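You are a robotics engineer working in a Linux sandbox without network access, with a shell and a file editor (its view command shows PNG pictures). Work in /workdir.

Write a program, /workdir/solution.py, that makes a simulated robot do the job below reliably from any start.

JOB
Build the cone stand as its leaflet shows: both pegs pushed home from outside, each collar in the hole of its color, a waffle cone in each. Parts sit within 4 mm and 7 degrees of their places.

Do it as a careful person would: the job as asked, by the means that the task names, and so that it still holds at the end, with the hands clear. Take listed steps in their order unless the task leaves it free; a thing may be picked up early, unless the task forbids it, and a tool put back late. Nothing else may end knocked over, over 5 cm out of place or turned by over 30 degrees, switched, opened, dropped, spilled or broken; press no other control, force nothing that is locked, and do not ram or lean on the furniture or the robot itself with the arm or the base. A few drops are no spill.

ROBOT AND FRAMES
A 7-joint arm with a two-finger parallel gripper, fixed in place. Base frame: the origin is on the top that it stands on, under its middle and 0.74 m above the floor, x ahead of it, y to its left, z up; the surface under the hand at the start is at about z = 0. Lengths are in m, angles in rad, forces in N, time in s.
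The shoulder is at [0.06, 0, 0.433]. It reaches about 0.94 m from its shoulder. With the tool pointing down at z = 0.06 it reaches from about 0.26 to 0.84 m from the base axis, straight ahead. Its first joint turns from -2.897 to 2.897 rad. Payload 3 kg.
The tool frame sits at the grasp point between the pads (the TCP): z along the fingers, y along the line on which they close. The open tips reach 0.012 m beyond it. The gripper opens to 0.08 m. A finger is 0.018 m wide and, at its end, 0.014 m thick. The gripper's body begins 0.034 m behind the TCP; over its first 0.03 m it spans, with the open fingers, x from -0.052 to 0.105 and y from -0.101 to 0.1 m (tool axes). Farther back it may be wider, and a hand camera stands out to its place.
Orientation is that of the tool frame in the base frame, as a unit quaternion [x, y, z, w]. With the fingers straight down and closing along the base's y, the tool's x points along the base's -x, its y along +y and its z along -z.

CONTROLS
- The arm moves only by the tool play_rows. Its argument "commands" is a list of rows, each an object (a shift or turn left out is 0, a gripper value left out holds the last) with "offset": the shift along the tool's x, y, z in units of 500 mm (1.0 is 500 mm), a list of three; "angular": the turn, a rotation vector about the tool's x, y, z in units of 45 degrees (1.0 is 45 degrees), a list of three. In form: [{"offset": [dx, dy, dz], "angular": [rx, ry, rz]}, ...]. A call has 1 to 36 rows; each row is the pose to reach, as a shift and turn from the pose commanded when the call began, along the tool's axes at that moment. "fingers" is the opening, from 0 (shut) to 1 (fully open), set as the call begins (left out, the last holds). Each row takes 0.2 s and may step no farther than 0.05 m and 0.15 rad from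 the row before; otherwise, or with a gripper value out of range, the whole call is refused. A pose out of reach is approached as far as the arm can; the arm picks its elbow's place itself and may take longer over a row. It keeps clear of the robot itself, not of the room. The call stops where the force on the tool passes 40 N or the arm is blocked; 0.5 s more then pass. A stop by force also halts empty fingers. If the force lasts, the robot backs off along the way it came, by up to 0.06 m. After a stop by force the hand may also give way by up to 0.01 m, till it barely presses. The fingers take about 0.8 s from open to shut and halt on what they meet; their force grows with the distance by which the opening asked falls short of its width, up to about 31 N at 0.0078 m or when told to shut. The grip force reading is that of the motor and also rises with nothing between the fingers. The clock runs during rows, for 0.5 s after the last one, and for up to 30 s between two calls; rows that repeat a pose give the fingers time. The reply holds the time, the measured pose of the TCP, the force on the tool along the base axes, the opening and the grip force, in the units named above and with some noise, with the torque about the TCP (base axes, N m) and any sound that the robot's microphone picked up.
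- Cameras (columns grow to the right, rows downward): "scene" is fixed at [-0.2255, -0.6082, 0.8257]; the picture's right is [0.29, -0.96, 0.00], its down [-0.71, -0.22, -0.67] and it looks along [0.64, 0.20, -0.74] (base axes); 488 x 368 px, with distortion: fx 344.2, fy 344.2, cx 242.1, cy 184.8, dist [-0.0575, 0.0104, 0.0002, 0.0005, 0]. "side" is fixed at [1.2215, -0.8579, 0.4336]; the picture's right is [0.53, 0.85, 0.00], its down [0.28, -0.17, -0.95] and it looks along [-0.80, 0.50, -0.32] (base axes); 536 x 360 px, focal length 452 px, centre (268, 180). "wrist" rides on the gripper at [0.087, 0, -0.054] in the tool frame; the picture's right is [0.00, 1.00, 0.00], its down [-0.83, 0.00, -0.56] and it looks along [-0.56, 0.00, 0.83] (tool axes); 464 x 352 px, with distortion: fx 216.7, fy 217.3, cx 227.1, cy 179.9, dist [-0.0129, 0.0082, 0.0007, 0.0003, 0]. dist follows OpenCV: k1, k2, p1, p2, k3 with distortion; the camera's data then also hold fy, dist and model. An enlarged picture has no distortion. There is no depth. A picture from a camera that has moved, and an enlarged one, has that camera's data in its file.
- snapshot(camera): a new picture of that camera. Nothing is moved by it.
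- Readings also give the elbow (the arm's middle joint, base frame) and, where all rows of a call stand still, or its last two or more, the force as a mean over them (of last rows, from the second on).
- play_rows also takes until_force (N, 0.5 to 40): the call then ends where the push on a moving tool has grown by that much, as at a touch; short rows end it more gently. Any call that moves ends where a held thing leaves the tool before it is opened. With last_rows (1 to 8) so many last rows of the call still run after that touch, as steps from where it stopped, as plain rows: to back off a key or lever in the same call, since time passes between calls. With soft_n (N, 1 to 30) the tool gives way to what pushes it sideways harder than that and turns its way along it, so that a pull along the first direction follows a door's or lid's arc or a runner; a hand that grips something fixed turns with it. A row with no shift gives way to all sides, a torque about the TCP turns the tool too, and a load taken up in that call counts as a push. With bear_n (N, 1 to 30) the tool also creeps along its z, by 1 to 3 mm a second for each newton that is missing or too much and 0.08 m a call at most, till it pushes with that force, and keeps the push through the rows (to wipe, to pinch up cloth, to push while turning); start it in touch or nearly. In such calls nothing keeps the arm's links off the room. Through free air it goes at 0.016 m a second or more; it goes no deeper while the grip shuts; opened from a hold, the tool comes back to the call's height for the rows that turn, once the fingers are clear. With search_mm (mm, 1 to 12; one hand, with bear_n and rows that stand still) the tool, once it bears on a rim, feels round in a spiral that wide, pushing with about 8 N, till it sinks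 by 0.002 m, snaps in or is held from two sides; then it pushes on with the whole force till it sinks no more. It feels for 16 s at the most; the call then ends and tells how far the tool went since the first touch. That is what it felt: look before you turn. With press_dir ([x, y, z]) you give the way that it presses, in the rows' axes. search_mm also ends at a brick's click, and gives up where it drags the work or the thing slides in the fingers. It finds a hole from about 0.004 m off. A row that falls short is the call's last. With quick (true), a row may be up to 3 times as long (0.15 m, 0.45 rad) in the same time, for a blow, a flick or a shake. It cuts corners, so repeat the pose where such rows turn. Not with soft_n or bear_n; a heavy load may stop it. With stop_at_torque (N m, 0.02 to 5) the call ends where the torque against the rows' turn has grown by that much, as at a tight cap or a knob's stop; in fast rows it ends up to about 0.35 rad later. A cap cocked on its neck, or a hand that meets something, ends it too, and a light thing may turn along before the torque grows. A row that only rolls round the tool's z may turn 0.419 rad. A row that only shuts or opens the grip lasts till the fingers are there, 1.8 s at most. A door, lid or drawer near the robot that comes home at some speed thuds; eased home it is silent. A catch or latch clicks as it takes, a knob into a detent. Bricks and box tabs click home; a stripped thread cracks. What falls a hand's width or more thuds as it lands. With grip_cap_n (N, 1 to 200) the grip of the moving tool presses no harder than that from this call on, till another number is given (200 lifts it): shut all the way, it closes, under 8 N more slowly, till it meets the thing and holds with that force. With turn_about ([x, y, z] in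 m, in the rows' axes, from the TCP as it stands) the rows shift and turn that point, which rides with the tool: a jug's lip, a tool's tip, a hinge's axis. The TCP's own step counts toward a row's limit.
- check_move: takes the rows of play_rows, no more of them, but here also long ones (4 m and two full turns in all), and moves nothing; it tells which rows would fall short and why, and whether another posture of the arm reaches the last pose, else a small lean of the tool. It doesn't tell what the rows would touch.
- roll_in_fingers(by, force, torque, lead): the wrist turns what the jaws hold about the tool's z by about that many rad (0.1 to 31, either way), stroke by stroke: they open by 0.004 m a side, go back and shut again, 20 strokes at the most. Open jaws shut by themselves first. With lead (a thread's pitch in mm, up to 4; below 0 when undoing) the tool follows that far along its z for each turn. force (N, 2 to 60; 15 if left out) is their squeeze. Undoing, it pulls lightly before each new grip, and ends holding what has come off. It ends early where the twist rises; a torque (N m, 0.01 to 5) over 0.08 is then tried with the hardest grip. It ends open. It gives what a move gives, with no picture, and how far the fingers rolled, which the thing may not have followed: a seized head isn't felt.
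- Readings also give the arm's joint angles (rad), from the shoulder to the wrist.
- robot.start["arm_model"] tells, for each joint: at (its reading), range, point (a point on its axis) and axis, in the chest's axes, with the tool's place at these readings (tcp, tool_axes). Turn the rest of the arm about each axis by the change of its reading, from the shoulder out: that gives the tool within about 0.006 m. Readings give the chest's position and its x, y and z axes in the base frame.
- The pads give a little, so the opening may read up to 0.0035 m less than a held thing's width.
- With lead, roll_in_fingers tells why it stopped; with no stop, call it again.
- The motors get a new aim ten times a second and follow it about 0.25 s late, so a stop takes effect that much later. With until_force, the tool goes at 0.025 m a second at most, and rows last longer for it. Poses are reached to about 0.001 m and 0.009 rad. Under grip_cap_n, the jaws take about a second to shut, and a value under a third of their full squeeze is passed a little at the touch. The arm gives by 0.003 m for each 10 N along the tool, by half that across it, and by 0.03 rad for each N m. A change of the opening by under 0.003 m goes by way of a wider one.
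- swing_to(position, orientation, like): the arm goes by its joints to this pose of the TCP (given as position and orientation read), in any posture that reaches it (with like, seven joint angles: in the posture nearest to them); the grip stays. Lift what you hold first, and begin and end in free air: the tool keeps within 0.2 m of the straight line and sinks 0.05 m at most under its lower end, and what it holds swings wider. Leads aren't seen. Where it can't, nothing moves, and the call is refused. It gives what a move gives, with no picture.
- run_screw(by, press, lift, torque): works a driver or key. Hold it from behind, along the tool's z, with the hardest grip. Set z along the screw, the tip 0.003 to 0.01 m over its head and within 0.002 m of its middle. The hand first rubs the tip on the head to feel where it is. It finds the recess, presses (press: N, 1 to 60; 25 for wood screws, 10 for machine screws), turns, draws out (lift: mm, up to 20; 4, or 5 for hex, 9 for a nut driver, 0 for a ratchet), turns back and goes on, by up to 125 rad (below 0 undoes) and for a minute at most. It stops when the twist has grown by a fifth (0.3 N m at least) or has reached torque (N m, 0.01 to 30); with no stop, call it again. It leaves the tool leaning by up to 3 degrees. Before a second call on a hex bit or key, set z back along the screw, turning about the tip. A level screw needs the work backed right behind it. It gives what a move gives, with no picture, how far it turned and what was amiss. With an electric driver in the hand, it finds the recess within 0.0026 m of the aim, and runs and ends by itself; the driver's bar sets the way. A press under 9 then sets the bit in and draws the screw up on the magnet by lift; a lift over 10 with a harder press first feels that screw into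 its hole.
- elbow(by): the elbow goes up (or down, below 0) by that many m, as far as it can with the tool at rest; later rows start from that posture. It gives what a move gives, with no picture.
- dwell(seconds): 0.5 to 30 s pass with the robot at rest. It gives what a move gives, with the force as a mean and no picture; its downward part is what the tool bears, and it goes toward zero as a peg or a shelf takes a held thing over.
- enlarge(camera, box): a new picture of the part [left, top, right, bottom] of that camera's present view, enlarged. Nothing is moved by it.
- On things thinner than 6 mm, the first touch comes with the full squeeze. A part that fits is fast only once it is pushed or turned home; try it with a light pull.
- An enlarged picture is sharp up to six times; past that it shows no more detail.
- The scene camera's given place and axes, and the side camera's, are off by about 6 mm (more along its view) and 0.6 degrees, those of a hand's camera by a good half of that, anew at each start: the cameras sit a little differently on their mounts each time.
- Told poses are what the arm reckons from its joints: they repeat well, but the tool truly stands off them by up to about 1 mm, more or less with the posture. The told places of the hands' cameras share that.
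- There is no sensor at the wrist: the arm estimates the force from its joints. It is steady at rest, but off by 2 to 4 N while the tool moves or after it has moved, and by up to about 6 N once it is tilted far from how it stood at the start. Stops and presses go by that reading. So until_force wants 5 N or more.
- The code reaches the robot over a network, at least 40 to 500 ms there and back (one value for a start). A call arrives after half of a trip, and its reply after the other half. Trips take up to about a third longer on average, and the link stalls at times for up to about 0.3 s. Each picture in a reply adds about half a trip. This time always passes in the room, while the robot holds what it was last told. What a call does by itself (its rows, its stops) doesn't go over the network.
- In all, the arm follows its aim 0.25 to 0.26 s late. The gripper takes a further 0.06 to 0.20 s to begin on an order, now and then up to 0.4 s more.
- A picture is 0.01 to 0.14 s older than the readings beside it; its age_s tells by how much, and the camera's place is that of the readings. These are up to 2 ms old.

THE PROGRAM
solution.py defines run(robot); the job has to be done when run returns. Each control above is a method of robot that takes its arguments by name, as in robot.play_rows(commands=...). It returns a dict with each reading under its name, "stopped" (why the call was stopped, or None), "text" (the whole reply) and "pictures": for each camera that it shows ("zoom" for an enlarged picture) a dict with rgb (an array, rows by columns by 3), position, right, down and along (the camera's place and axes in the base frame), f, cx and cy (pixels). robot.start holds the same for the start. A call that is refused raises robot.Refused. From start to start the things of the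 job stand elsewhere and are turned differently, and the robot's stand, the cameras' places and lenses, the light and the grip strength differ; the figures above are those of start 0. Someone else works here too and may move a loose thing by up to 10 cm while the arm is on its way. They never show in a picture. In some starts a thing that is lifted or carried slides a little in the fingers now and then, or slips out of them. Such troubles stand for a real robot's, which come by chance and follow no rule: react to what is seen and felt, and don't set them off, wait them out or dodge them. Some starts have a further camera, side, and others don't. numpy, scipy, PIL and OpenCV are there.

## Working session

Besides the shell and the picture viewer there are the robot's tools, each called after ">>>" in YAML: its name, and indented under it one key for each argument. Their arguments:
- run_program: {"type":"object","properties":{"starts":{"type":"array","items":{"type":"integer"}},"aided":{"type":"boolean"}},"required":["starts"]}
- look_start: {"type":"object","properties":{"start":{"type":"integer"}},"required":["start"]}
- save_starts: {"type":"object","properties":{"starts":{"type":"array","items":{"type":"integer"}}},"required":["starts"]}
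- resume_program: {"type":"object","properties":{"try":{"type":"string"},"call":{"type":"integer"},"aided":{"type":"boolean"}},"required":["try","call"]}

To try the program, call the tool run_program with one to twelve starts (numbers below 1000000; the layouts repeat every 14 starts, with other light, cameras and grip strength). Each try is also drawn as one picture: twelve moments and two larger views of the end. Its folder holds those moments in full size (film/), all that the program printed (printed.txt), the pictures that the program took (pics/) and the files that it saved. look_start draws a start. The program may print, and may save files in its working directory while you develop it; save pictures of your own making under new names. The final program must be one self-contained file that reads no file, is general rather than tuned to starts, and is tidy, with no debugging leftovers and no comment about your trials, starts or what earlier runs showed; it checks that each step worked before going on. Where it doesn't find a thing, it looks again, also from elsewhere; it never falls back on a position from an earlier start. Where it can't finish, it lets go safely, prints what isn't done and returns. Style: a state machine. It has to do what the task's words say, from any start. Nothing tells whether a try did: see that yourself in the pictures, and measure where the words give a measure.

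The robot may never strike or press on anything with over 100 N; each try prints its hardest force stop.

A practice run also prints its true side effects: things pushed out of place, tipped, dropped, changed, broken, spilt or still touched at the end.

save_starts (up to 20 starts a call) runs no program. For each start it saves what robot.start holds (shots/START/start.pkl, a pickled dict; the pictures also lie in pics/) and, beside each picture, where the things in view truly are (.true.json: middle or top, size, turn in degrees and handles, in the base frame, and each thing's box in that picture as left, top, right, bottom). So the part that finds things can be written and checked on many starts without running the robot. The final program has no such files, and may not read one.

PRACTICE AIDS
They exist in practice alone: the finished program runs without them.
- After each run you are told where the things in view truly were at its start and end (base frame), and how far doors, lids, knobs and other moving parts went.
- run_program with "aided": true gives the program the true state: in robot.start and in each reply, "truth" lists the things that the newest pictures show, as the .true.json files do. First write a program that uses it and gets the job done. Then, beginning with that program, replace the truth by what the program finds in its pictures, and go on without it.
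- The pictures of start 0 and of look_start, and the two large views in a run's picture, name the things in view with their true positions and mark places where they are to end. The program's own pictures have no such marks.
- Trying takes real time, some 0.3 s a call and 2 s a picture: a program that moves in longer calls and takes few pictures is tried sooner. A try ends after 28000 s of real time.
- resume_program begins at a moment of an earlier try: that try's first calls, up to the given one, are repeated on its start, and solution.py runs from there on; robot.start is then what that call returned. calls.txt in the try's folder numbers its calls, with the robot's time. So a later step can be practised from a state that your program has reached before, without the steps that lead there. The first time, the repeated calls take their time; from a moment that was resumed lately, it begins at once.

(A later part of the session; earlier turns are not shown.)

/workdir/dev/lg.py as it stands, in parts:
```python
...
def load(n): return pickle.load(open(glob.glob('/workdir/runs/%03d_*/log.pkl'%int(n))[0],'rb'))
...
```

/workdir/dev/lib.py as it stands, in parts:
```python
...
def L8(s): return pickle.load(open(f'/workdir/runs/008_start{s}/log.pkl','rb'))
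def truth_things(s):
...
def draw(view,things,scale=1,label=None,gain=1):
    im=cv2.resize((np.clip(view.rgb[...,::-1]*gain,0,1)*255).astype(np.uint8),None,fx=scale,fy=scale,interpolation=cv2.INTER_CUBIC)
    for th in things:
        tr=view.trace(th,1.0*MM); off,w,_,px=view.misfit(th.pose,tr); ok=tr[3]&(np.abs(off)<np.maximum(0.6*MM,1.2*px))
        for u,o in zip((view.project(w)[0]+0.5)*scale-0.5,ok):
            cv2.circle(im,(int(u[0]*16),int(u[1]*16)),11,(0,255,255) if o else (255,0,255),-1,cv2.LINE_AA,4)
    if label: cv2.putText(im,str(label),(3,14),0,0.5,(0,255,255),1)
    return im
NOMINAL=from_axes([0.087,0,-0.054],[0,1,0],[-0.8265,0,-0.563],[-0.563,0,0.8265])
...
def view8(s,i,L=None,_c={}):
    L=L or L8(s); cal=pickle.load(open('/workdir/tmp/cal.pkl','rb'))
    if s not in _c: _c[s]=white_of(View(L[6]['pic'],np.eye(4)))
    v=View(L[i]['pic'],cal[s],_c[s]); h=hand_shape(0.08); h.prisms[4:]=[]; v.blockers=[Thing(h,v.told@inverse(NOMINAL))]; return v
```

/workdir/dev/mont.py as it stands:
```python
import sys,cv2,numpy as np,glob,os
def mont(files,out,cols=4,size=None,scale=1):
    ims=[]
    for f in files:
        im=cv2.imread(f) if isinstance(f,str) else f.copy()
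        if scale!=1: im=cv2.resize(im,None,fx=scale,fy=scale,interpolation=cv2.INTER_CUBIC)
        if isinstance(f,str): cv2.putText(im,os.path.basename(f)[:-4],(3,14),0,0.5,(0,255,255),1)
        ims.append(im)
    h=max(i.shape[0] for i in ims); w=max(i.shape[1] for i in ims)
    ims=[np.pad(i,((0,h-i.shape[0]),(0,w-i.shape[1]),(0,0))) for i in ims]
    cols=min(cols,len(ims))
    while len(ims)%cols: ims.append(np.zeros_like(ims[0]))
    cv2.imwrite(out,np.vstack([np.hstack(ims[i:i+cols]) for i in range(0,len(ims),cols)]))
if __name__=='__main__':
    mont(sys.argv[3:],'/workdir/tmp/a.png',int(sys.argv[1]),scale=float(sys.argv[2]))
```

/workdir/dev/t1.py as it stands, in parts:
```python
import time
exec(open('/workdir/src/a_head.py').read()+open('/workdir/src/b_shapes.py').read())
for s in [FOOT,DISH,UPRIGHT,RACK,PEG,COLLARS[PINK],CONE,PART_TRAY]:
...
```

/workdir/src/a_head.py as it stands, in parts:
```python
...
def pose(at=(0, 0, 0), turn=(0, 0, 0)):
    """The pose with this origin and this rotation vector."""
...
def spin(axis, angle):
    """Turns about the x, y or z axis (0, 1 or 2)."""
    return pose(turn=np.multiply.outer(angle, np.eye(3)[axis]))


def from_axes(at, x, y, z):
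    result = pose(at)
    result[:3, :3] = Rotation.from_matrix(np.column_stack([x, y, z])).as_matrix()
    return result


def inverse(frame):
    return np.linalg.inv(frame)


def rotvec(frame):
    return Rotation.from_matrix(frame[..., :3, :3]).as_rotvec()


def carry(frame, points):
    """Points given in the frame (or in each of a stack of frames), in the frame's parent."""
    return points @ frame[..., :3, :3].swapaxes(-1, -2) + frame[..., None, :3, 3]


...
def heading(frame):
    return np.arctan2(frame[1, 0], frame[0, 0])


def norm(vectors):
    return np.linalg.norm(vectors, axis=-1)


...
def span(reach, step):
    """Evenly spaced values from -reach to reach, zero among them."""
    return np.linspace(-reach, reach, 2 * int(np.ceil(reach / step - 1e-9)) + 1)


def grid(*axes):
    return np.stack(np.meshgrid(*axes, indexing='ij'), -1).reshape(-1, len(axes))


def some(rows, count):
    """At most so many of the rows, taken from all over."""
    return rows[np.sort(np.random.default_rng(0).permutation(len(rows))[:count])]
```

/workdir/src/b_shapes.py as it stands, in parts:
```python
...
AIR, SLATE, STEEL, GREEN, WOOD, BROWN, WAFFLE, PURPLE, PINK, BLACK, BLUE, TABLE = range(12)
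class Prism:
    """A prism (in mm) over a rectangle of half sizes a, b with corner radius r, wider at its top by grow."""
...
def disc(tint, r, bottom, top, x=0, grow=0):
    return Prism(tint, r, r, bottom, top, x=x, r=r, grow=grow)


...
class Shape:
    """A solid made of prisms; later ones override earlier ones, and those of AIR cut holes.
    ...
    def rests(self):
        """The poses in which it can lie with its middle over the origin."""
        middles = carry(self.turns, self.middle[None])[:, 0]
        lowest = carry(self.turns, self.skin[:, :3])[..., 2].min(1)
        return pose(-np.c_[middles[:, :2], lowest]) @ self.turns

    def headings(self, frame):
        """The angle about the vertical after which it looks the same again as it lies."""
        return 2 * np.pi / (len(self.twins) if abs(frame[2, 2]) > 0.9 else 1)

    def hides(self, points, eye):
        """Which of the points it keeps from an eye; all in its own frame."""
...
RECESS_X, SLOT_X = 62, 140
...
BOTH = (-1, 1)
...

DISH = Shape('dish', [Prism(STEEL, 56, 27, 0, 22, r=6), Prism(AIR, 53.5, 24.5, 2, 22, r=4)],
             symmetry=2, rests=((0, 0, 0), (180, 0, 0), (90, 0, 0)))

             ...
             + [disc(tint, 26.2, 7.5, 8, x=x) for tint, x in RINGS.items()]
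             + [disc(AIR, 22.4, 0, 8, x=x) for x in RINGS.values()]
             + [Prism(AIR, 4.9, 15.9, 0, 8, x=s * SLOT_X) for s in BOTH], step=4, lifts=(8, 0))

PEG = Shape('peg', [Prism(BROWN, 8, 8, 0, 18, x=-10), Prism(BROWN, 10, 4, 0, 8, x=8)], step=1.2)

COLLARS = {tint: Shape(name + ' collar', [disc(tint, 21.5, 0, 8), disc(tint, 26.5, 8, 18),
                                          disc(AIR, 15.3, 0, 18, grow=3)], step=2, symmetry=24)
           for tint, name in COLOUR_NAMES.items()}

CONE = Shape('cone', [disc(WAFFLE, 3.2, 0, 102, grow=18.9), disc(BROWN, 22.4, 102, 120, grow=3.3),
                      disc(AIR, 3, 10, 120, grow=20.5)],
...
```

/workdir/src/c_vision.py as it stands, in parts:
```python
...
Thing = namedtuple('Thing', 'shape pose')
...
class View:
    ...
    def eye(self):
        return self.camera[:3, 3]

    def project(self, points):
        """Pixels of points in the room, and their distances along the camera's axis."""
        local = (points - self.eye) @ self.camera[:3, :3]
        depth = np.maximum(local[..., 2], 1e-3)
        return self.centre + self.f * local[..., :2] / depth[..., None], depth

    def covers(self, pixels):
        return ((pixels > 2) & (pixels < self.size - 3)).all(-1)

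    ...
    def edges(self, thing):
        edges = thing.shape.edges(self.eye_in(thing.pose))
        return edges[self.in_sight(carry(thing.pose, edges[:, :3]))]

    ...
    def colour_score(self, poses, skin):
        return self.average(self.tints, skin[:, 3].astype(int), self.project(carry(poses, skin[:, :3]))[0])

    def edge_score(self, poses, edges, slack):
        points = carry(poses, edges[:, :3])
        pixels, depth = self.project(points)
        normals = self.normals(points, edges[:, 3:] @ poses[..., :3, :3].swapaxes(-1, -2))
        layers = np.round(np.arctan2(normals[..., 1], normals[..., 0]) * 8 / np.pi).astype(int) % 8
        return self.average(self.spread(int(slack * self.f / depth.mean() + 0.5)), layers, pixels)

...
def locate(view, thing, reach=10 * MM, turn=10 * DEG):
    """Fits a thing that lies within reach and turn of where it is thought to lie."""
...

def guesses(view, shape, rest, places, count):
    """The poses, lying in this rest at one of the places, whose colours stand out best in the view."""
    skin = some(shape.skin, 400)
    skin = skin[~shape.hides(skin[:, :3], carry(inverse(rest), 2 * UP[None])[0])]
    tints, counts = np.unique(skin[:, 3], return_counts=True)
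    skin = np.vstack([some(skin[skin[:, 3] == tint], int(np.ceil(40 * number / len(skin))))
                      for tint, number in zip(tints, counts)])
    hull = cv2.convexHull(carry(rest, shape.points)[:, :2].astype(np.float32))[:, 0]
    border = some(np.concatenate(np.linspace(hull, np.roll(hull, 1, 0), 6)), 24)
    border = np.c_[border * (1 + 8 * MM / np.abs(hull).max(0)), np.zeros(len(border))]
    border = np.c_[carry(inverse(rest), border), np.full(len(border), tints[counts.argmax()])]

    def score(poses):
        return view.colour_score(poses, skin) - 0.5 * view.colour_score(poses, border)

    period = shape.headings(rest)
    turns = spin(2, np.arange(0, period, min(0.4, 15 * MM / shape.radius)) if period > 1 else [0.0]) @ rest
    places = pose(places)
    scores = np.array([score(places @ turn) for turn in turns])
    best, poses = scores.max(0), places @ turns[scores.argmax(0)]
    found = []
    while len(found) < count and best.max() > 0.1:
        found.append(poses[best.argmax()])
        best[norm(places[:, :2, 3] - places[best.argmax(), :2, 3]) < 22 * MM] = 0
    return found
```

```bash
cd /workdir; cat dev/kin.py dev/arm1.py; cat dev/proto.py | head -150; cat dev/r.py; cat shots/0/pics/000_scene.true.json | head -c 3500
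```

```text
import time, pickle
import numpy as np, cv2
from scipy.spatial.transform import Rotation as Rot

def rotm(v):
    return cv2.Rodrigues(np.asarray(v, float).reshape(3, 1))[0]

def rotv(R):
    return Rot.from_matrix(R).as_rotvec()

def rz(a):
    return rotm([0, 0, a])

class Chain:
    def __init__(self, start):
        m = start['arm_model']
        C = np.array(start['chest axes'], float).T
        o = np.array(start['chest position'], float)
        self.at = np.array(m['at'], float)
        self.lo, self.hi = np.array(m['range'], float).T
        self.points = np.array(m['point'], float) @ C.T + o
        self.axes = np.array(m['axis'], float) @ C.T
        self.axes /= np.linalg.norm(self.axes, axis=1)[:, None]
        self.tcp = C @ np.array(m['tcp'], float) + o
        self.tool = Rot.from_matrix(C @ np.array(m['tool_axes'], float).T).as_matrix()

    def forward(self, q):
        R, t = np.eye(3), np.zeros(3)
        points, axes = np.empty((7, 3)), np.empty((7, 3))
        for i in range(7):
            points[i], axes[i] = R @ self.points[i] + t, R @ self.axes[i]
            Q = rotm(axes[i] * (q[i] - self.at[i]))
            R, t = Q @ R, Q @ (t - points[i]) + points[i]
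        return R @ self.tcp + t, R @ self.tool, points, axes

    def solve(self, p, R, q, rest=None, margin=0.03, steps=80):
        q = np.array(q, float)
        lo, hi = self.lo + margin, self.hi - margin
        for k in range(steps):
            tp, tR, points, axes = self.forward(q)
            e = np.r_[p - tp, 0.3 * cv2.Rodrigues(R @ tR.T)[0].ravel()]
            J = np.vstack([np.cross(axes, tp - points).T, 0.3 * axes.T])
            pull = np.zeros(7) if rest is None or k > steps - 15 else 0.3 * (rest - q)
            free = np.ones(7, bool)
            for _ in range(3):
                Jf = J * free
                inv = Jf.T @ np.linalg.inv(Jf @ Jf.T + 1e-4 * np.eye(6))
                dq = inv @ e + (pull - inv @ (Jf @ pull)) * free
                stuck = free & (((q <= lo) & (dq < 0)) | ((q >= hi) & (dq > 0)))
                if not stuck.any():
                    break
                free &= ~stuck
            q = np.clip(q + dq * min(1, 0.3 / (np.abs(dq).max() + 1e-12)), lo, hi)
            if np.abs(dq).max() < 2e-4:
                break
        return q, np.linalg.norm(e)

    def posture(self, p, R, margin=0.05):
        az = np.arctan2(p[1], p[0] - 0.06)
        best = None
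        for q7 in (-2.8, -0.8, 1.2):
            rest = np.array([az, 0.2, 0, 2.2, 0, 0.8, q7])
            q, e = self.solve(p, R, rest, np.r_[rest[:6], -0.8], margin)
            room = np.minimum(q - self.lo, self.hi - q)
            cost = 1e3 * max(e - 3e-4, 0) + q[2] ** 2 + 0.3 * q[4] ** 2 + np.sum(np.maximum(0.35 - room, 0) ** 2) * 10
            if best is None or cost < best[0]:
                best = cost, q, e
        return best[1], best[2]
def down(yaw=0.0, tilt=0.0):
    R0=np.diag([-1.,1.,-1.])
    return Rot.from_euler('z',yaw).as_matrix()@Rot.from_euler('y',-tilt).as_matrix()@R0

class Arm:
    def __init__(s,robot):
        s.robot=robot; s.last=robot.start
        s.p,s.R=s.meas()
        s.log=[]
        import os
        s.ch=Chain(robot.start if 'arm_model' in robot.start else pickle.load(open('/workdir/shots/0/start.pkl','rb')))
    def meas(s):
        return np.array(s.last['position'],float), Rot.from_quat(s.last['orientation']).as_matrix()
    def rows(s,p,R,step=0.04,astep=0.12):
        d=s.R.T@(np.array(p)-s.p); rv=Rot.from_matrix(s.R.T@R).as_rotvec()
        n=int(max(1,np.ceil(np.linalg.norm(d)/step),np.ceil(np.linalg.norm(rv)/astep)))
        return [dict(offset=list(d*(i+1)/n/0.5),angular=list(rv*(i+1)/n/(np.pi/4))) for i in range(n)]
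    def done(s,r,p,R,tag):
        s.last=r
        pm,Rm=s.meas(); e=pm-p; ea=rotv(Rm@R.T)
        extra=[l for l in r['text'].split('\n') if l.split(':')[0] not in ('clock','position','orientation','contact_force','moment','gripper_width','finger_force','joint angles','elbow','chest position','chest axes',"joints allow a turn about the tool's z of")]
        if tag not in ('go','swing') or r['stopped'] or np.linalg.norm(e)>0.0012 or [x for x in extra if not x.startswith('mean force')]: print(tag,np.round(p,4),'e',np.round(e*1e3,1),np.round(np.degrees(ea),1),'F',r['contact_force'],'w',r['gripper_width'],r['finger_force'],'t',r['clock'],[x[:150] for x in extra if not x.startswith('mean force')] or '')
        if r['stopped'] or np.linalg.norm(e)>0.008 or np.linalg.norm(ea)>0.05: s.p,s.R=pm,Rm
        else: s.p,s.R=np.array(p,float),R
        return r
    def go(s,p,R=None,hold=1,step=0.04,astep=0.12,**kw):
        R=s.R if R is None else R
        rows=s.rows(p,R,step,astep); rows+= [rows[-1]]*hold
        return s.done(s.robot.play_rows(commands=rows,**kw),p,R,'go')
    def swing(s,p,R,q=None):
        if q is None:
            q,e=s.ch.posture(np.array(p,float),R)
        return s.done(s.robot.swing_to(position=list(map(float,p)),orientation=list(Rot.from_matrix(R).as_quat()),like=list(q)),p,R,'swing')
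    def snap(s,cam='wrist',name=None):
        r=s.robot.snapshot(camera=cam); p=r['pictures'][cam]
        s.log.append(dict(name=name,cam=cam,pic=p,tcp=s.meas(),w=s.last['gripper_width'],q=s.last['joint angles'],truth=r.get('truth')))
        return p
    def zoom(s,box,cam='wrist',name=None):
        r=s.robot.enlarge(camera=cam,box=[int(v) for v in box]); p=r['pictures']['zoom']
        s.log.append(dict(name=name,cam=cam+'zoom',pic=p,tcp=s.meas(),w=s.last['gripper_width'],q=s.last['joint angles'],truth=r.get('truth')))
        return p
    def save(s):
        pickle.dump(s.log,open('log.pkl','wb'))
CAMP=np.array([0.087,0,-0.054]); CAMA=np.array([-0.563,0,0.8265])
def proj(p,X):
    X=np.atleast_2d(X)-p['position']
    z=X@p['along']; return np.stack([p['cx']+p['f']*(X@p['right'])/z,p['cy']+p.get('fy',p['f'])*(X@p['down'])/z],1)
def camof(a):
    p,R=a.meas(); al=R@CAMA; r=R@[0,1,0]
    return dict(position=p+R@CAMP,along=al,right=r,down=np.cross(al,r),f=216.7,cx=227.1,cy=179.9)
def aim(a,target,yaw,tilt,dist):
    R=down(yaw,tilt); p=np.array(target)-R@CAMA*dist-R@CAMP
    return p,R
def zoomon(a,c,half,name,cam=None,which='wrist'):
    P=np.array([[sx,sy,sz] for sx in(-1,1) for sy in (-1,1) for sz in (-1,1)])*half+c
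    uv=proj(cam or camof(a),P); lo=uv.min(0); hi=uv.max(0); m=(lo+hi)/2; h=np.maximum((hi-lo)/2+3,[38,29])
    W,H=(464,352) if cam is None else cam['rgb'].shape[1::-1]
    b=np.r_[np.maximum(m-h,0),np.minimum(m+h,[W,H])]
    try: return a.zoom(b,name=name,cam=which)
    except Exception as e: print('zoomfail',name,b,e)
A=np.array
def things(a,cam='scene'):
    r=a.robot.snapshot(camera=cam); T={}
    for t in r['truth']: T.setdefault(t['name'],[]).append(t)
    return T
def show(T,*names):
    for n in names:
        for t in T.get(n,[]): print('  T',n,t['centre'],t['yaw'],t['tilt'],t['foot_top_z'])
def still(a,n=2,tag='still',**kw):
    r=a.robot.play_rows(commands=[dict(offset=[0,0,0])]*n,**kw)
    a.done(r,a.p,a.R,tag)
    if 'bear_n' in kw: a.p,a.R=a.meas()
    return r
def grip(a,w,n=4,**kw):
    return still(a,n,'grip',fingers=w/0.08,**kw)
def pick(a,p,R,w,up=0.2,**kw):
    p=A(p); a.swing([p[0],p[1],up],R); a.go([p[0],p[1],p[2]+0.04],R,fingers=w/0.08,hold=2); a.go(p,R,step=0.015)
    grip(a,0,6,**kw); a.go(p+[0,0,0.03],step=0.01,hold=0); a.go([p[0],p[1],up])
def put(a,p,R,w,up=0.2,f=8,over=0.004,pre=0.03,bear=10):
    p=A(p); a.swing([p[0],p[1],up],R); a.go(p+[0,0,pre],R,hold=2); a.snap(); a.go(p-[0,0,over],R,step=0.004,until_force=f,hold=0)
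    if a.meas()[0][2]>p[2]+0.002:
        still(a,2,'search',bear_n=bear,search_mm=4)
    grip(a,w); a.go(a.p+[0,0,0.03]); a.p,a.R=a.meas(); a.go([a.p[0],a.p[1],up])
def run(robot):
    a=Arm(robot); rad=np.radians
    try:
        a.go([a.p[0],a.p[1],max(0.36,a.p[2]+0.05)])
        T=things(a); C=sorted(T['waffle cone'],key=lambda t:t['centre'][1])
        c=A(C[2]['centre']); az=np.arctan2(c[1],c[0]-0.06); R=down(az,rad(50)); p=A([c[0],c[1],0.13-0.042])
        a.swing(p+[0,0,0.2],R); a.go(p+[0,0,0.06],fingers=0.05/0.08,hold=2); a.snap(); a.go(p,step=0.015); a.snap()
        grip(a,0,8,grip_cap_n=6); a.snap(); a.go(p+[0,0,0.03],step=0.01); a.go(p+[0,0,0.17]); a.snap()
        show(things(a),'waffle cone')
        R=down(rad(45),rad(50-97)); p=A([0.40,-0.43,0.25]); a.swing(p,R); a.snap()
        show(things(a),'waffle cone')
        p[2]=0.05; a.go(p); a.snap(); p[2]=0.0175; a.go(p,step=0.006); a.snap(); a.snap('side')
        grip(a,0.05); a.snap(); a.go(p+[0,0,0.15]); a.snap()
        show(things(a,'wrist'),'waffle cone')
        robot.dwell(seconds=3); T=things(a,'wrist'); show(T,'waffle cone'); print(T['waffle cone'])
    finally: a.save()
{"time_s": 0.0, "things": [{"name": "slate foot", "centre": [0.467, -0.29, 0.012], "size": [0.33, 0.1, 0.024], "yaw": 0.0, "tilt": 0, "foot_top_z": [0.0, 0.024], "box": [177, 141, 242, 225]}, {"name": "drip dish", "centre": [0.097, -0.322, 0.021], "size": [0.112, 0.054, 0.022], "yaw": 0.0, "tilt": 0, "foot_top_z": [0.01, 0.032], "box": [151, 259, 190, 307]}, {"name": "upright", "centre": [0.057, -0.232, 0.076], "size": [0.008, 0.056, 0.13], "yaw": 0.0, "tilt": 0, "foot_top_z": [0.011, 0.141], "box": [112, 259, 142, 289]}, {"name": "locking peg", "centre": [0.059, -0.482, 0.019], "size": [0.036, 0.016, 0.018], "yaw": 0.0, "tilt": 0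, "foot_top_z": [0.01, 0.028], "box": [221, 308, 230, 324]}, {"name": "drip dish", "centre": [0.097, -0.407, 0.021], "size": [0.112, 0.054, 0.022], "yaw": 0.0, "tilt": 0, "foot_top_z": [0.01, 0.032], "box": [184, 268, 220, 317]}, {"name": "upright", "centre": [0.112, -0.232, 0.076], "size": [0.008, 0.056, 0.13], "yaw": 0.0, "tilt": 0, "foot_top_z": [0.011, 0.141], "box": [124, 240, 152, 269]}, {"name": "locking peg", "centre": [0.125, -0.482, 0.019], "size": [0.036, 0.016, 0.018], "yaw": 180.0, "tilt": 0, "foot_top_z": [0.01, 0.028], "box": [232, 282, 240, 298]}, {"name": "cone rack", "centre": [0.222, -0.343, 0.022], "size": [0.324, 0.058, 0.008], "yaw": 90.0, "tilt": 0, "foot_top_z": [0.018, 0.026], "box": [140, 220, 257, 269]}, {"name": "cone collar", "centre": [0.704, -0.467, 0.019], "size": [0.053, 0.053, 0.018], "yaw": 0.0, "tilt": 0, "foot_top_z": [0.01, 0.028], "box": [274, 136, 290, 148]}, {"name": "waffle cone", "centre": [0.798, -0.467, 0.07], "size": [0.05, 0.05, 0.12], "yaw": 0.0, "tilt": 0, "foot_top_z": [0.01, 0.13], "box": [280, 102, 294, 133]}, {"name": "cone collar", "centre": [0.704, -0.383, 0.019], "size": [0.053, 0.053, 0.018], "yaw": 0.0, "tilt": 0, "foot_top_z": [0.01, 0.028], "box": [251, 131, 267, 144]}, {"name": "waffle cone", "centre": [0.798, -0.383, 0.07], "size": [0.05, 0.05, 0.12], "yaw": 0.0, "tilt": 0, "foot_top_z": [0.01, 0.13], "box": [259, 97, 273, 129]}, {"name": "cone collar", "centre": [0.704, -0.299, 0.019], "size": [0.053, 0.053, 0.018], "yaw": 0.0, "tilt": 0, "foot_top_z": [0.01, 0.028], "box": [229, 127, 245, 139]}, {"name": "waffle cone", "centre": [0.798, -0.299, 0.07], "size": [0.05, 0.05, 0.12], "yaw": 0.0, "tilt": 0, "foot_top_z": [0.01, 0.13], "box": [238, 93, 251, 124]}, {"name": "cone collar", "centre": [0.704, -0.215, 0.019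], "size": [0.053, 0.053, 0.018], "yaw": 0.0, "tilt": 0, "foot_top_z": [0.01, 0.028], "box": [208, 123, 223, 135]}, {"name": "waffle cone", "centre": [0.798, -0.215, 0.07], "size": [0.05, 0.05, 0.12], "yaw": 0.0, "tilt": 0, "foot_top_z": [0.01, 0.13], "box": [217, 90, 231, 120]}]}
```

View /workdir/start0/pics/000_scene.png

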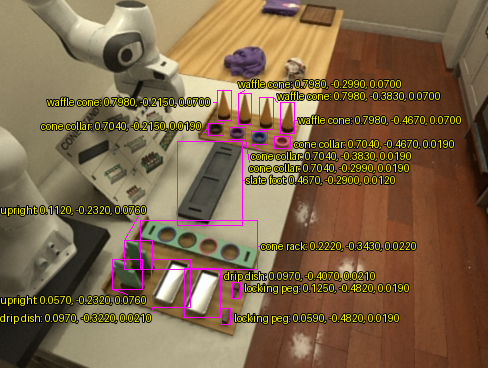

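View /workdir/start0/pics/000_side.png

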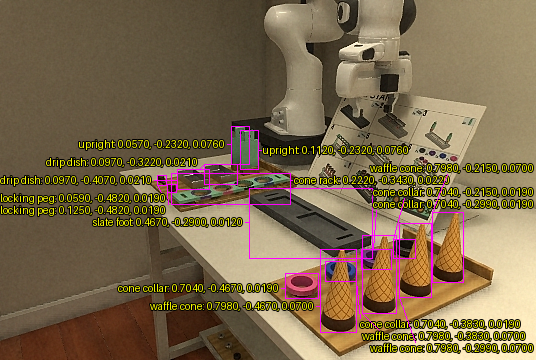

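```bash
cd /workdir; python3 - <<'E'
import re
s=open('src/b_shapes.py').read()
s=s.replace("""DISH = Shape('dish', [Prism(STEEL, 56, 27, 0, 22, r=6), Prism(AIR, 53.5, 24.5, 2, 22, r=4)],
             symmetry=2,""","""DISH = Shape('dish', [Prism(STEEL, 56, 27, 0, 22, r=6.5), Prism(AIR, 53.2, 24.2, 2.7, 22, r=4)],
             rounding=1.2, symmetry=2,""")
s=s.replace("disc(AIR, 22.4, 0, 8, x=x)","disc(AIR, 22.3, 0, 8, x=x)").replace("Prism(AIR, 4.9, 15.9, 0, 8, x=s * SLOT_X) for s in BOTH], step=4,","Prism(AIR, 4.8, 15.8, 0, 8, x=s * SLOT_X) for s in BOTH], step=4, rounding=0.3,")
s=s.replace("Prism(BROWN, 10, 4, 0, 8, x=8)], step=1.2)","Prism(BROWN, 10, 4.1, 0, 8.2, x=8)], step=1.2, rounding=0.7)")
s=s.replace("[disc(tint, 21.5, 0, 8), disc(tint, 26.5, 8, 18),","[disc(tint, 21.5, 0, 7.5), disc(tint, 26.4, 7.5, 18),").replace("disc(AIR, 15.3, 0, 18, grow=3)], step=2,","disc(AIR, 15, 0, 18, grow=3.4)], step=2, rounding=0.3,")
s=s.replace("disc(WAFFLE, 3.2, 0, 102, grow=18.9), disc(BROWN, 22.4, 102, 120, grow=3.3)","disc(WAFFLE, 3.4, 0, 102, grow=19.2), disc(BROWN, 22.7, 102, 120, grow=3.4)")
open('src/b_shapes.py','w').write(s)
E
cat dev/t7.py | head -60
cat > /tmp/v.py <<'E'
exec(open('/workdir/dev/lib.py').read())
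ims=[]
for s in (0,7):
    L=L8(s)
    for i in (0,2,4):
        p=L[i]['pic']; ims.append(np.ascontiguousarray(p['rgb'][...,::-1])); print(s,i,p['position'],p['along'],p['f'])
mont(ims,'/workdir/tmp/a.png',3)
import pickle
st=pickle.load(open('/workdir/shots/0/start.pkl','rb')); print(st.keys()); print(st['arm_model'])
E
python3 /tmp/v.py
```

```text
exec(open('/workdir/dev/lib.py').read())
from scipy.optimize import minimize
L=pickle.load(open('/workdir/runs/006_start0/log.pkl','rb')); T=truth_things(0)
cal=pickle.load(open('/workdir/tmp/cal.pkl','rb'))[0]
def views(key):
    out=[]
    for i,e in enumerate(L):
        if e['cam']=='wristzoom' and e['name'].startswith(key):
            v=View(e['pic'],cal,np.array([0.76,0.71,0.57]))
            t=min([t for t in T if key[:2] in t.shape.name.split()[-1][:2]],key=lambda t:norm(v.project(carry(t.pose,t.shape.middle[None]))[0][0]-v.size/2)); out.append((v,pose([0.0009,0.0003,0])@t.pose))
    return out
models={'dish':(lambda a,b,h,r,w,rho,f:Shape('d',[Prism(STEEL,a,b,0,h,r=r),Prism(AIR,a-w,b-w,f,h,r=max(r-w,1))],rounding=rho),[55.8,26.8,22,6,3,1.4,3]),
 'peg':(lambda a,b,h,l,w,hh,rho:Shape('p',[Prism(BROWN,a,b,0,h,x=-10),Prism(BROWN,l,w,0,hh,x=-10+a+l)],step=1.2,rounding=rho),[7.9,7.9,18,9.3,4,8,1.0]),
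 'collar':(lambda r,h,h0,r0,r1,rho:Shape('c',[disc(BLUE,21.5,0,h0),disc(BLUE,r,h0,h),disc(AIR,r0,0,h,grow=r1-r0)],step=2,rounding=rho),[26.5,18,8,15.3,18.3,0.3]),
 'cone':(lambda r0,r1,r2,r3,h:Shape('c',[disc(WAFFLE,r0,0,h,grow=r1-r0),disc(BROWN,r2,h,120,grow=r3-r2)],step=2),[3.2,22.1,22.4,25.7,102]),
 'rack':(lambda a,b,r,rr,sa,sb,rho:Shape('r',[Prism(GREEN,a,b,0,8)]+[disc(t,rr,7.5,8,x=x) for t,x in RINGS.items()]+[disc(AIR,r,0,8,x=x) for x in RINGS.values()]+[Prism(AIR,sa,sb,0,8,x=s*140) for s in BOTH],step=2,rounding=rho),[162,29,22.4,26.2,4.9,15.9,0.1])}
for key in sys.argv[1].split(','):
    make,x=models[key]; x=np.array(x,float); V=views(key); P=[p for v,p in V]
    def cost(x,show=False):
        sh=make(*x); c=[]
        for (v,_),p in zip(V,P):
            tr=v.trace(Thing(sh,p),1.2*MM); off=v.misfit(p,tr)[0]; c.append(np.mean(np.where(tr[3],np.exp(-(off/0.45e-3)**2),0)))
        return -np.mean(c)
    for it in range(3):
        sh=make(*x); M=[fit([v],Thing(sh,p),LYING,reaches=(1.5,1,1)) for (v,_),p in zip(V,P)]; P=[m.pose for m in M]
        for k in range(len(x)):
            ds=np.array([-0.6,-0.3,-0.12,0,0.12,0.3,0.6]); cs=[cost(x+np.eye(len(x))[k]*d) for d in ds]; x[k]+=ds[np.argmin(cs)]
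        print(key,x,'%.3f'%cost(x),'sup',np.array([m.support for m in M]))
    print(np.array([(p-q)[:2,3]*1e3 for (v,q),p in zip(V,P)]).T)
    if key==sys.argv[1].split(',')[0]: mont([draw(v,[Thing(make(*x),p)],1.4,'',1.2) for (v,_),p in zip(V,P)][:6],'/workdir/tmp/a.png',3)
0 0 [ 0.45 -0.34  0.45] [ 0. -0. -1.] 216.7
0 2 [ 0.15 -0.36  0.42] [-0. -0. -1.] 401.2
0 4 [ 0.57 -0.34  0.38] [ 0.43 -0.   -0.9 ] 305.8
7 0 [ 0.45 -0.34  0.45] [ 0. -0. -1.] 216.7
7 2 [ 0.15 -0.36  0.42] [-0.  0. -1.] 401.2
7 4 [ 0.57 -0.34  0.38] [ 0.43 -0.   -0.9 ] 305.8
dict_keys(['stopped', 'text', 'clock', 'position', 'orientation', 'contact_force', 'moment', 'gripper_width', 'finger_force', 'joint angles', 'elbow', 'chest position', 'chest axes', 'pictures', 'arm_model'])
{'at': [-0.2618, 0.02601, -0.00436, 2.58902, -0.00017, 0.52534, -0.26599], 'range': [[-2.86234, 2.86234], [-1.72788, 1.72788], [-2.86234, 2.86234], [0.10472, 3.03687], [-2.86234, 2.86234], [-0.57596, 3.12414], [-3.64774, 2.07694]], 'point': [[0.06, 0.0, 0.0], [0.06, 0.0, 0.0], [0.0679, -0.0021, 0.3159], [0.1475, -0.0238, 0.3138], [0.4025, -0.0933, 0.0233], [0.4025, -0.0933, 0.0233], [0.4875, -0.1165, -0.0836]], 'axis': [[0.0, 0.0, 1.0], [0.2587, 0.9659, 0.0], [0.0252, -0.0067, 0.9997], [0.263, 0.9648, -0.0001], [0.4848, -0.1322, -0.8646], [0.2628, 0.9648, -0.0002], [0.001, -0.0005, -1.0]], 'slides': [False, False, False, False, False, False, False], 'tcp': [0.4876, -0.1166, -0.1836], 'tool_axes': [[-1.0, -0.0001, -0.001], [-0.0001, 1.0, -0.0005], [0.001, -0.0005, -1.0]]}
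```

View /workdir/tmp/a.png

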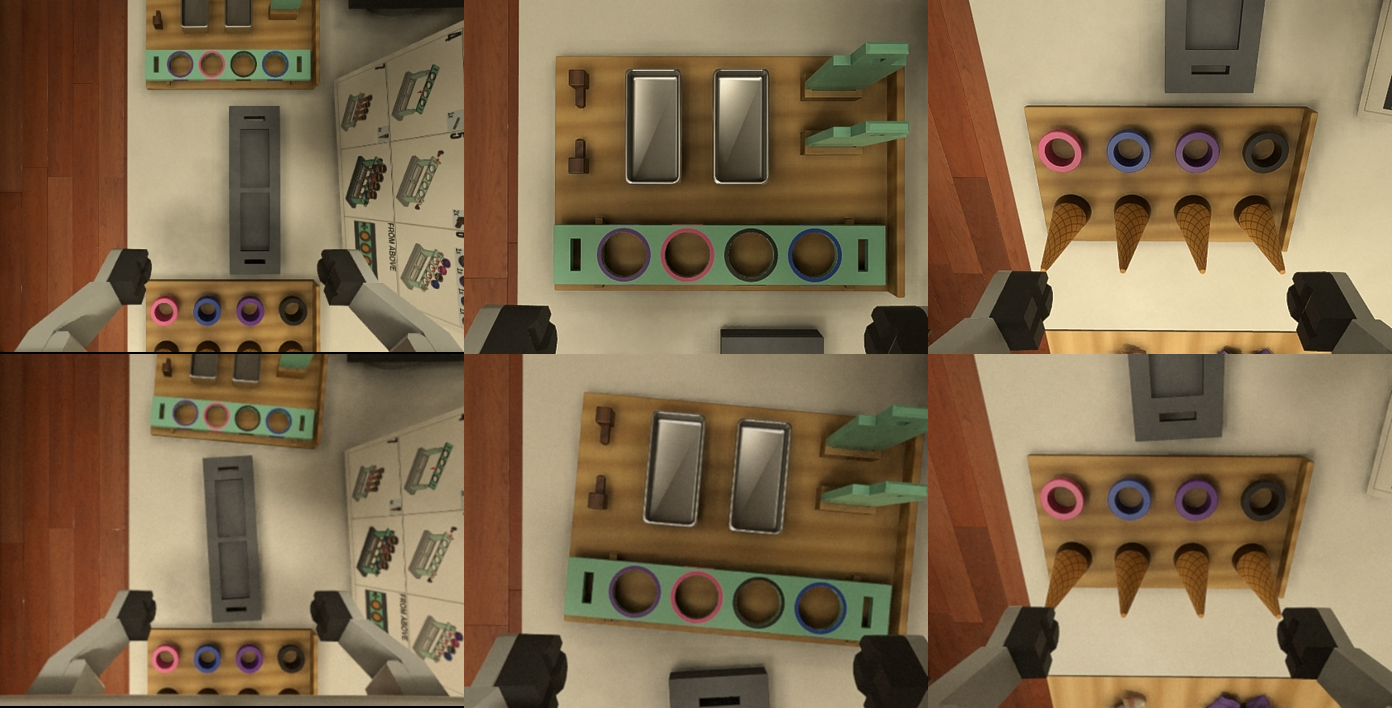

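```bash
cd /workdir; cat > /tmp/v.py <<'E'
exec(open('/workdir/dev/lib.py').read())
for s in (0,3,7):
    L=L8(s)
    for e in L:
        p=e['pic']
        if not e['cam'].startswith('wrist'): continue
        T=from_axes(e['tcp'][0],*e['tcp'][1].T); C=from_axes(p['position'],p['right'],p['down'],p['along'])@inverse(NOMINAL)
        print(s,e['cam'],T[:3,3],(C-T)[:3,3]*1e3,rotvec(C@inverse(T))*1e3)
print(repr(p['position'].tolist() if hasattr(p['position'],'tolist') else p['position']),list(p['along']),p.keys())
st=pickle.load(open('/workdir/shots/3/start.pkl','rb')); print(st['orientation'],st['position'],st['joint angles'])
E
python3 /tmp/v.py; tail -5 runs/012_start0/calls.txt
```

```text
0 wrist [ 0.49 -0.34  0.36] [ 0.99  1.07 -0.33] [-1.42  1.2  -0.3 ]
0 wrist [ 0.19 -0.36  0.33] [ 0.75  1.31 -0.37] [-2.11  0.67  1.11]
0 wristzoom [ 0.19 -0.36  0.33] [ 0.74  1.31 -0.37] [-2.11  0.77  1.11]
0 wrist [ 0.65 -0.34  0.31] [ 0.91  1.18 -0.36] [-1.16 -0.07 -0.91]
0 wristzoom [ 0.65 -0.34  0.31] [ 0.91  1.18 -0.36] [-1.16  0.02 -0.91]
0 wristzoom [ 0.53 -0.2   0.22] [0.97 1.06 0.02] [ 0.3   0.54 -0.55]
0 wristzoom [ 0.51 -0.29  0.28] [ 0.99  1.26 -0.16] [-0.69  0.57 -0.31]
0 wristzoom [ 0.41 -0.38  0.22] [ 0.91  2.05 -0.44] [-2.74 -0.49 -0.35]
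0 wristzoom [ 0.41 -0.38  0.22] [ 0.93  2.06 -0.53] [-2.61 -0.47 -0.61]
3 wrist [ 0.49 -0.34  0.36] [ 1.82 -0.44 -0.33] [ 2.2  -0.13 -1.28]
3 wrist [ 0.19 -0.36  0.33] [ 1.29 -0.3  -0.19] [ 0.65 -0.64 -1.68]
3 wristzoom [ 0.19 -0.36  0.33] [ 1.29 -0.3  -0.09] [ 0.6  -0.64 -1.68]
3 wrist [ 0.65 -0.34  0.31] [ 1.53 -0.39 -0.23] [-0.91 -0.38 -2.61]
3 wristzoom [ 0.65 -0.34  0.31] [ 1.54 -0.39 -0.23] [-0.91 -0.42 -2.61]
3 wristzoom [ 0.52 -0.22  0.22] [ 1.48 -0.73 -0.16] [ 0.91 -0.02 -1.16]
3 wristzoom [ 0.5  -0.31  0.28] [ 1.31 -0.28 -0.19] [-0.08 -1.13 -2.2 ]
3 wristzoom [ 0.4  -0.4   0.22] [1.59 0.01 0.16] [ 1.17  0.04 -2.75]
3 wristzoom [ 0.4  -0.4   0.22] [1.59 0.01 0.16] [ 1.17  0.04 -2.75]
7 wrist [ 0.49 -0.34  0.36] [ 0.52  1.01 -0.2 ] [0.28 1.08 1.22]
7 wrist [ 0.19 -0.36  0.33] [ 0.64  1.16 -0.37] [-1.72 -1.14  0.38]
7 wristzoom [ 0.19 -0.36  0.33] [ 0.64  1.15 -0.37] [-1.82 -1.14  0.38]
7 wrist [ 0.65 -0.34  0.31] [ 1.12  0.81 -0.37] [-0.01 -0.59  0.68]
7 wristzoom [ 0.65 -0.34  0.31] [ 1.12  0.81 -0.47] [-0.01 -0.59  0.68]
7 wristzoom [ 0.52 -0.24  0.22] [ 0.59  0.49 -0.48] [-0.19 -1.16  0.89]
7 wristzoom [ 0.51 -0.33  0.28] [ 0.8   0.77 -0.35] [-0.62  0.47  0.1 ]
7 wristzoom [ 0.4  -0.43  0.22] [ 0.78  1.46 -0.22] [-1.17  0.49  0.21]
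7 wristzoom [ 0.4  -0.43  0.22] [ 0.78  1.46 -0.23] [-1.25  0.49  0.21]
[0.4055, -0.513, 0.2763] [np.float64(-0.0017), np.float64(0.5608), np.float64(-0.828)] dict_keys(['position', 'right', 'down', 'along', 'f', 'cx', 'cy', 'age_s', 'rgb'])
[0.0, 1.0, 0.0, 0.0] [0.1995, -0.4873, 0.3415] [-1.264, -0.005, -0.028, 2.323, 0.0, 0.822, -1.292]
160 297.2 s play_rows
161 298.4 s play_rows
162 299.8 s play_rows
163 302.2 s swing_to
164 302.5 s snapshot
```

```bash
cd /workdir; python3 - <<'E'
s=open('src/c_vision.py').read()
i=s.index('def guesses(')
s=s[:i]+'''def guesses(view, shape, rest, places, step, count):
    """The poses, lying in this rest at one of the places, whose colours and edges suit the view best."""
    above = carry(inverse(rest), 2 * UP[None])[0]
    skin = some(shape.skin, 600)
    if len(np.unique(skin[:, 3])) > 1:
        skin = skin[~shape.hides(skin[:, :3], above)]
    tints, counts = np.unique(skin[:, 3], return_counts=True)
    skin = np.vstack([some(skin[skin[:, 3] == tint], int(np.ceil(30 * number / len(skin))))
                      for tint, number in zip(tints, counts)])
    hull = cv2.convexHull(carry(rest, shape.points)[:, :2].astype(np.float32))[:, 0]
    border = some(np.concatenate(np.linspace(hull, np.roll(hull, 1, 0), 6)), 24)
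    border = np.c_[border * (1 + 2 * step / np.abs(hull).max(0)), np.zeros(len(border))]
    border = np.c_[carry(inverse(rest), border), np.full(len(border), tints[counts.argmax()])]

    period = shape.headings(rest)
    turns = spin(2, np.arange(0, period, min(0.3, 1.5 * step / shape.radius)) if period > 1 else [0.0]) @ rest
    places = pose(places)
    scores = np.concatenate([view.colour_score(places @ turn, skin) - 0.5 * view.colour_score(places @ turn, border)
                             for turn in turns])
    best = np.argsort(-scores)[:8000]
    poses = places[best % len(places)] @ turns[best // len(places)]
    scores = scores[best] + 2 * view.edge_score(poses, some(shape.edges(above), 80), 0.6 * step)
    middles, found = carry(poses, shape.middle[None])[:, 0], []
    while len(found) < count and scores.max() > 0:
        found.append(poses[scores.argmax()])
        alike = (poses[:, :3, :3] * found[-1][:3, :3]).sum((1, 2)) > 0
        scores[(norm(middles - middles[scores.argmax()]) < 20 * MM) & (alike | (len(shape.twins) > 1))] = 0
    return found


def discover(view, shape, floor, count, rests):
    """Fits the shape at its likeliest places in the view, best first; floor gives the heights of places."""
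    step = np.clip(shape.radius / 10, 4 * MM, 12 * MM)
    places = view.eye[:2] + grid(span(0.6, step), span(0.6, step))
    places = np.c_[places, floor(places)]
    places = places[view.covers(view.project(places)[0])]
    matches = []
    for rest in rests if len(places) else ():
        for guess in guesses(view, shape, rest, places, step, count):
            matches.append(locate(view, Thing(shape, guess), 1.5 * step, min(0.3, 1.5 * step / shape.radius)))
    return sorted(matches, key=merit, reverse=True)


def merit(match):
    return match.support * np.sqrt(match.colour) * min(1, 0.3 + 3 * match.seen)
'''
open('src/c_vision.py','w').write(s)
E
cat > dev/t5.py <<'E'
exec(open('/workdir/dev/lib.py').read())
from collections import defaultdict
R=defaultdict(list); ims=[]; tm=defaultdict(float)
for s in eval(sys.argv[1]):
    L=L8(s); T=truth_things(s)
    for i,shapes in ((0,[FOOT,PART_TRAY,CONE_TRAY]),(2,[PART_TRAY,CONE_TRAY,RACK,DISH,UPRIGHT,PEG,COLLARS[BLACK],CONE]),(4,[CONE_TRAY,PART_TRAY,*COLLARS.values(),CONE,PEG,DISH])):
        v=view8(s,i,L); shown=[]
        for sh in shapes:
            t0=time.time(); z=(0 if sh in (FOOT,PART_TRAY,CONE_TRAY) else 0.01+sh.lifts[0])
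            for ri,rest in enumerate(sh.rests):
              for k,m in enumerate(discover(v,sh,lambda P:0*P[:,0]+z,6 if sh.radius<0.1 else 3,[rest])):
                d=[norm((m.pose-t.pose)[:3,3]) for t in T if t.shape is sh and norm(rotvec(inverse(t.pose)@m.pose@sh.twins)).min()<0.2]
                good=(min(d+[1])<0.005) if sh not in (PART_TRAY,CONE_TRAY) else (abs(m.pose[1,3]+0.337)<0.01 and abs(heading(m.pose))<0.2 and min(abs(m.pose[0,3]-np.array([.142,.092] if sh is PART_TRAY else [.752,.702])))<0.01)
                R[sh.name,i,ri,good].append((m.support,m.colour,m.seen,merit(m)))
                if good: shown.append(Thing(sh,m.pose))
            tm[sh.name]+=time.time()-t0
        if s in (0,7): ims.append(draw(v,shown,1.3))
for k in sorted(R):
    a=np.array(R[k]); print(k,len(a),a[a[:,3].argmin() if k[3] else a[:,3].argmax()])
print({k:round(v,1) for k,v in tm.items()})
mont(ims,'/workdir/tmp/a.png',3)
E
time python3 dev/t5.py '[0,1,2,7]'
```

```text
('black collar', 2, 0, np.False_) 24 [0.41 0.3  0.55 0.22]
('black collar', 4, 0, np.False_) 20 [0.88 0.04 0.55 0.17]
('black collar', 4, 0, np.True_) 4 [0.83 0.6  0.54 0.65]
('blue collar', 4, 0, np.False_) 20 [0.37 0.39 0.55 0.23]
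('blue collar', 4, 0, np.True_) 4 [0.88 0.58 0.56 0.67]
('cone', 2, 0, np.False_) 24 [0.84 0.03 0.66 0.16]
('cone', 2, 1, False) 24 [0.45 0.29 0.9  0.24]
('cone', 4, 0, np.False_) 8 [0.44 0.12 0.86 0.15]
('cone', 4, 0, np.True_) 16 [0.78 0.82 0.79 0.7 ]
('cone', 4, 1, False) 24 [0.64 0.73 1.1  0.55]
('dish', 2, 0, np.False_) 16 [0.66 0.68 0.62 0.54]
('dish', 2, 0, np.True_) 8 [0.58 0.87 0.66 0.54]
('dish', 2, 1, False) 24 [0.86 0.84 0.38 0.79]
('dish', 2, 2, False) 24 [0.84 0.52 0.45 0.61]
('dish', 4, 0, np.False_) 24 [0.4  0.93 0.3  0.39]
('dish', 4, 1, False) 24 [0.8  0.93 0.14 0.55]
('dish', 4, 2, False) 24 [0.57 0.74 0.19 0.42]
('foot', 0, 0, np.False_) 2 [0.73 0.95 0.55 0.71]
('foot', 0, 0, np.True_) 10 [0.87 0.9  0.51 0.82]
('peg', 2, 0, np.False_) 16 [0.46 0.59 0.67 0.35]
('peg', 2, 0, np.True_) 8 [0.51 0.61 0.68 0.4 ]
('peg', 4, 0, False) 24 [0.36 0.72 0.65 0.3 ]
('pink collar', 4, 0, np.False_) 20 [0.89 0.07 0.56 0.24]
('pink collar', 4, 0, np.True_) 4 [0.86 0.57 0.54 0.65]
('purple collar', 4, 0, np.False_) 20 [0.37 0.91 0.35 0.35]
('purple collar', 4, 0, np.True_) 4 [0.87 0.65 0.54 0.7 ]
('rack', 2, 0, False) 8 [0.92 0.61 0.76 0.72]
('rack', 2, 0, np.True_) 4 [0.93 0.68 0.8  0.76]
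('tray of cones', 0, 0, np.False_) 7 [0.78 0.6  0.47 0.61]
('tray of cones', 0, 0, np.True_) 5 [0.63 0.54 0.5  0.46]
('tray of cones', 2, 0, np.False_) 12 [0.61 0.5  0.57 0.43]
('tray of cones', 4, 0, np.False_) 4 [0.7  0.61 0.71 0.55]
('tray of cones', 4, 0, np.True_) 8 [0.75 0.6  0.71 0.58]
('tray of stand parts', 0, 0, np.False_) 11 [0.62 0.61 0.46 0.49]
('tray of stand parts', 0, 0, np.True_) 1 [0.56 0.45 0.49 0.37]
('tray of stand parts', 2, 0, np.False_) 9 [0.57 0.47 0.59 0.39]
('tray of stand parts', 2, 0, np.True_) 3 [0.59 0.42 0.63 0.38]
('tray of stand parts', 4, 0, np.False_) 12 [0.46 0.56 0.72 0.35]
('upright', 2, 0, np.False_) 17 [0.58 0.77 0.51 0.5 ]
('upright', 2, 0, np.True_) 7 [0.6  0.84 0.56 0.55]
('upright', 2, 1, False) 24 [0.46 0.47 0.61 0.31]
{'foot': 5.4, 'tray of stand parts': 19.9, 'tray of cones': 18.6, 'rack': 3.9, 'dish': 36.4, 'upright': 8.9, 'peg': 20.4, 'black collar': 3.8, 'cone': 17.8, 'purple collar': 2.1, 'pink collar': 2.1, 'blue collar': 2.2}
real	2m22.799s
user	2m18.371s
sys	0m4.655s
```

```bash
cd /workdir; cat > /tmp/v.py <<'E'
exec(open('/workdir/dev/lib.py').read())
ims=[]
for s,i,sh in ((0,2,PART_TRAY),(1,2,PART_TRAY),(7,2,PART_TRAY),(0,4,CONE_TRAY),(0,2,PEG),(7,2,PEG)):
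    v=view8(s,i); z=0.01 if sh is PEG else 0
    M=discover(v,sh,lambda P:0*P[:,0]+z,4,sh.rests[:1])
    for m in M: print(s,sh.name,m.pose[:3,3]*1e3,'%.1f'%(heading(m.pose)/DEG),np.array(m[1:]),'%.2f'%merit(m))
    ims.append(draw(v,[Thing(sh,m.pose) for m in M[:4 if sh is PEG else 1]],1.4))
mont(ims,'/workdir/tmp/a.png',3)
E
python3 /tmp/v.py
```

```text
0 tray of stand parts [ 143.16 -337.07   -0.05] -0.1 [0.59 0.42 0.63] 0.38
0 tray of stand parts [ 143.23 -325.44    0.05] 179.9 [0.35 0.6  0.61] 0.27
0 tray of stand parts [ 143.94 -310.15   -0.01] -175.2 [0.19 0.52 0.6 ] 0.14
0 tray of stand parts [ 141.01 -369.79    0.04] 177.4 [0.15 0.37 0.63] 0.09
1 tray of stand parts [  91.42 -337.44   -0.01] 3.3 [0.61 0.49 0.58] 0.43
1 tray of stand parts [  90.98 -325.46    0.03] -176.8 [0.33 0.6  0.56] 0.26
1 tray of stand parts [  92.13 -328.57    0.11] -177.4 [0.31 0.59 0.57] 0.23
1 tray of stand parts [  85.93 -309.52    0.01] -174.1 [0.23 0.56 0.53] 0.17
7 tray of stand parts [ 143.99 -320.46   -0.19] -5.2 [0.57 0.47 0.59] 0.39
7 tray of stand parts [ 143.99 -320.47   -0.19] -5.2 [0.57 0.47 0.59] 0.39
7 tray of stand parts [ 146.35 -295.71   -0.05] 174.7 [0.36 0.57 0.55] 0.27
7 tray of stand parts [ 144.1  -287.39   -0.  ] -178.9 [0.16 0.56 0.54] 0.12
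0 tray of cones [ 753.66 -336.7    -0.07] -0.1 [0.77 0.58 0.71] 0.59
0 tray of cones [ 753.66 -336.7    -0.07] -0.1 [0.77 0.58 0.71] 0.59
0 tray of cones [ 753.54 -333.2     0.06] 179.9 [0.7  0.57 0.71] 0.52
0 tray of cones [ 753.54 -333.2     0.06] 179.9 [0.7  0.57 0.71] 0.52
0 peg [ 125.94 -481.72    9.99] 180.0 [0.7  0.73 0.69] 0.60
0 peg [  59.83 -481.65    9.98] -0.1 [0.62 0.81 0.74] 0.56
0 peg [  73.16 -169.85   10.  ] 3.2 [0.29 0.74 0.73] 0.25
0 peg [  59.13 -479.23   10.  ] 166.1 [0.21 0.71 0.69] 0.18
7 peg [ 114.01 -462.74    9.99] 174.1 [0.67 0.64 0.58] 0.54
7 peg [  48.45 -456.86    9.99] -3.8 [0.53 0.73 0.74] 0.45
7 peg [  46.22 -455.4    10.01] -170.4 [0.3  0.63 0.67] 0.24
7 peg [  87.49 -147.31   10.  ] -2.3 [0.26 0.72 0.73] 0.22
```

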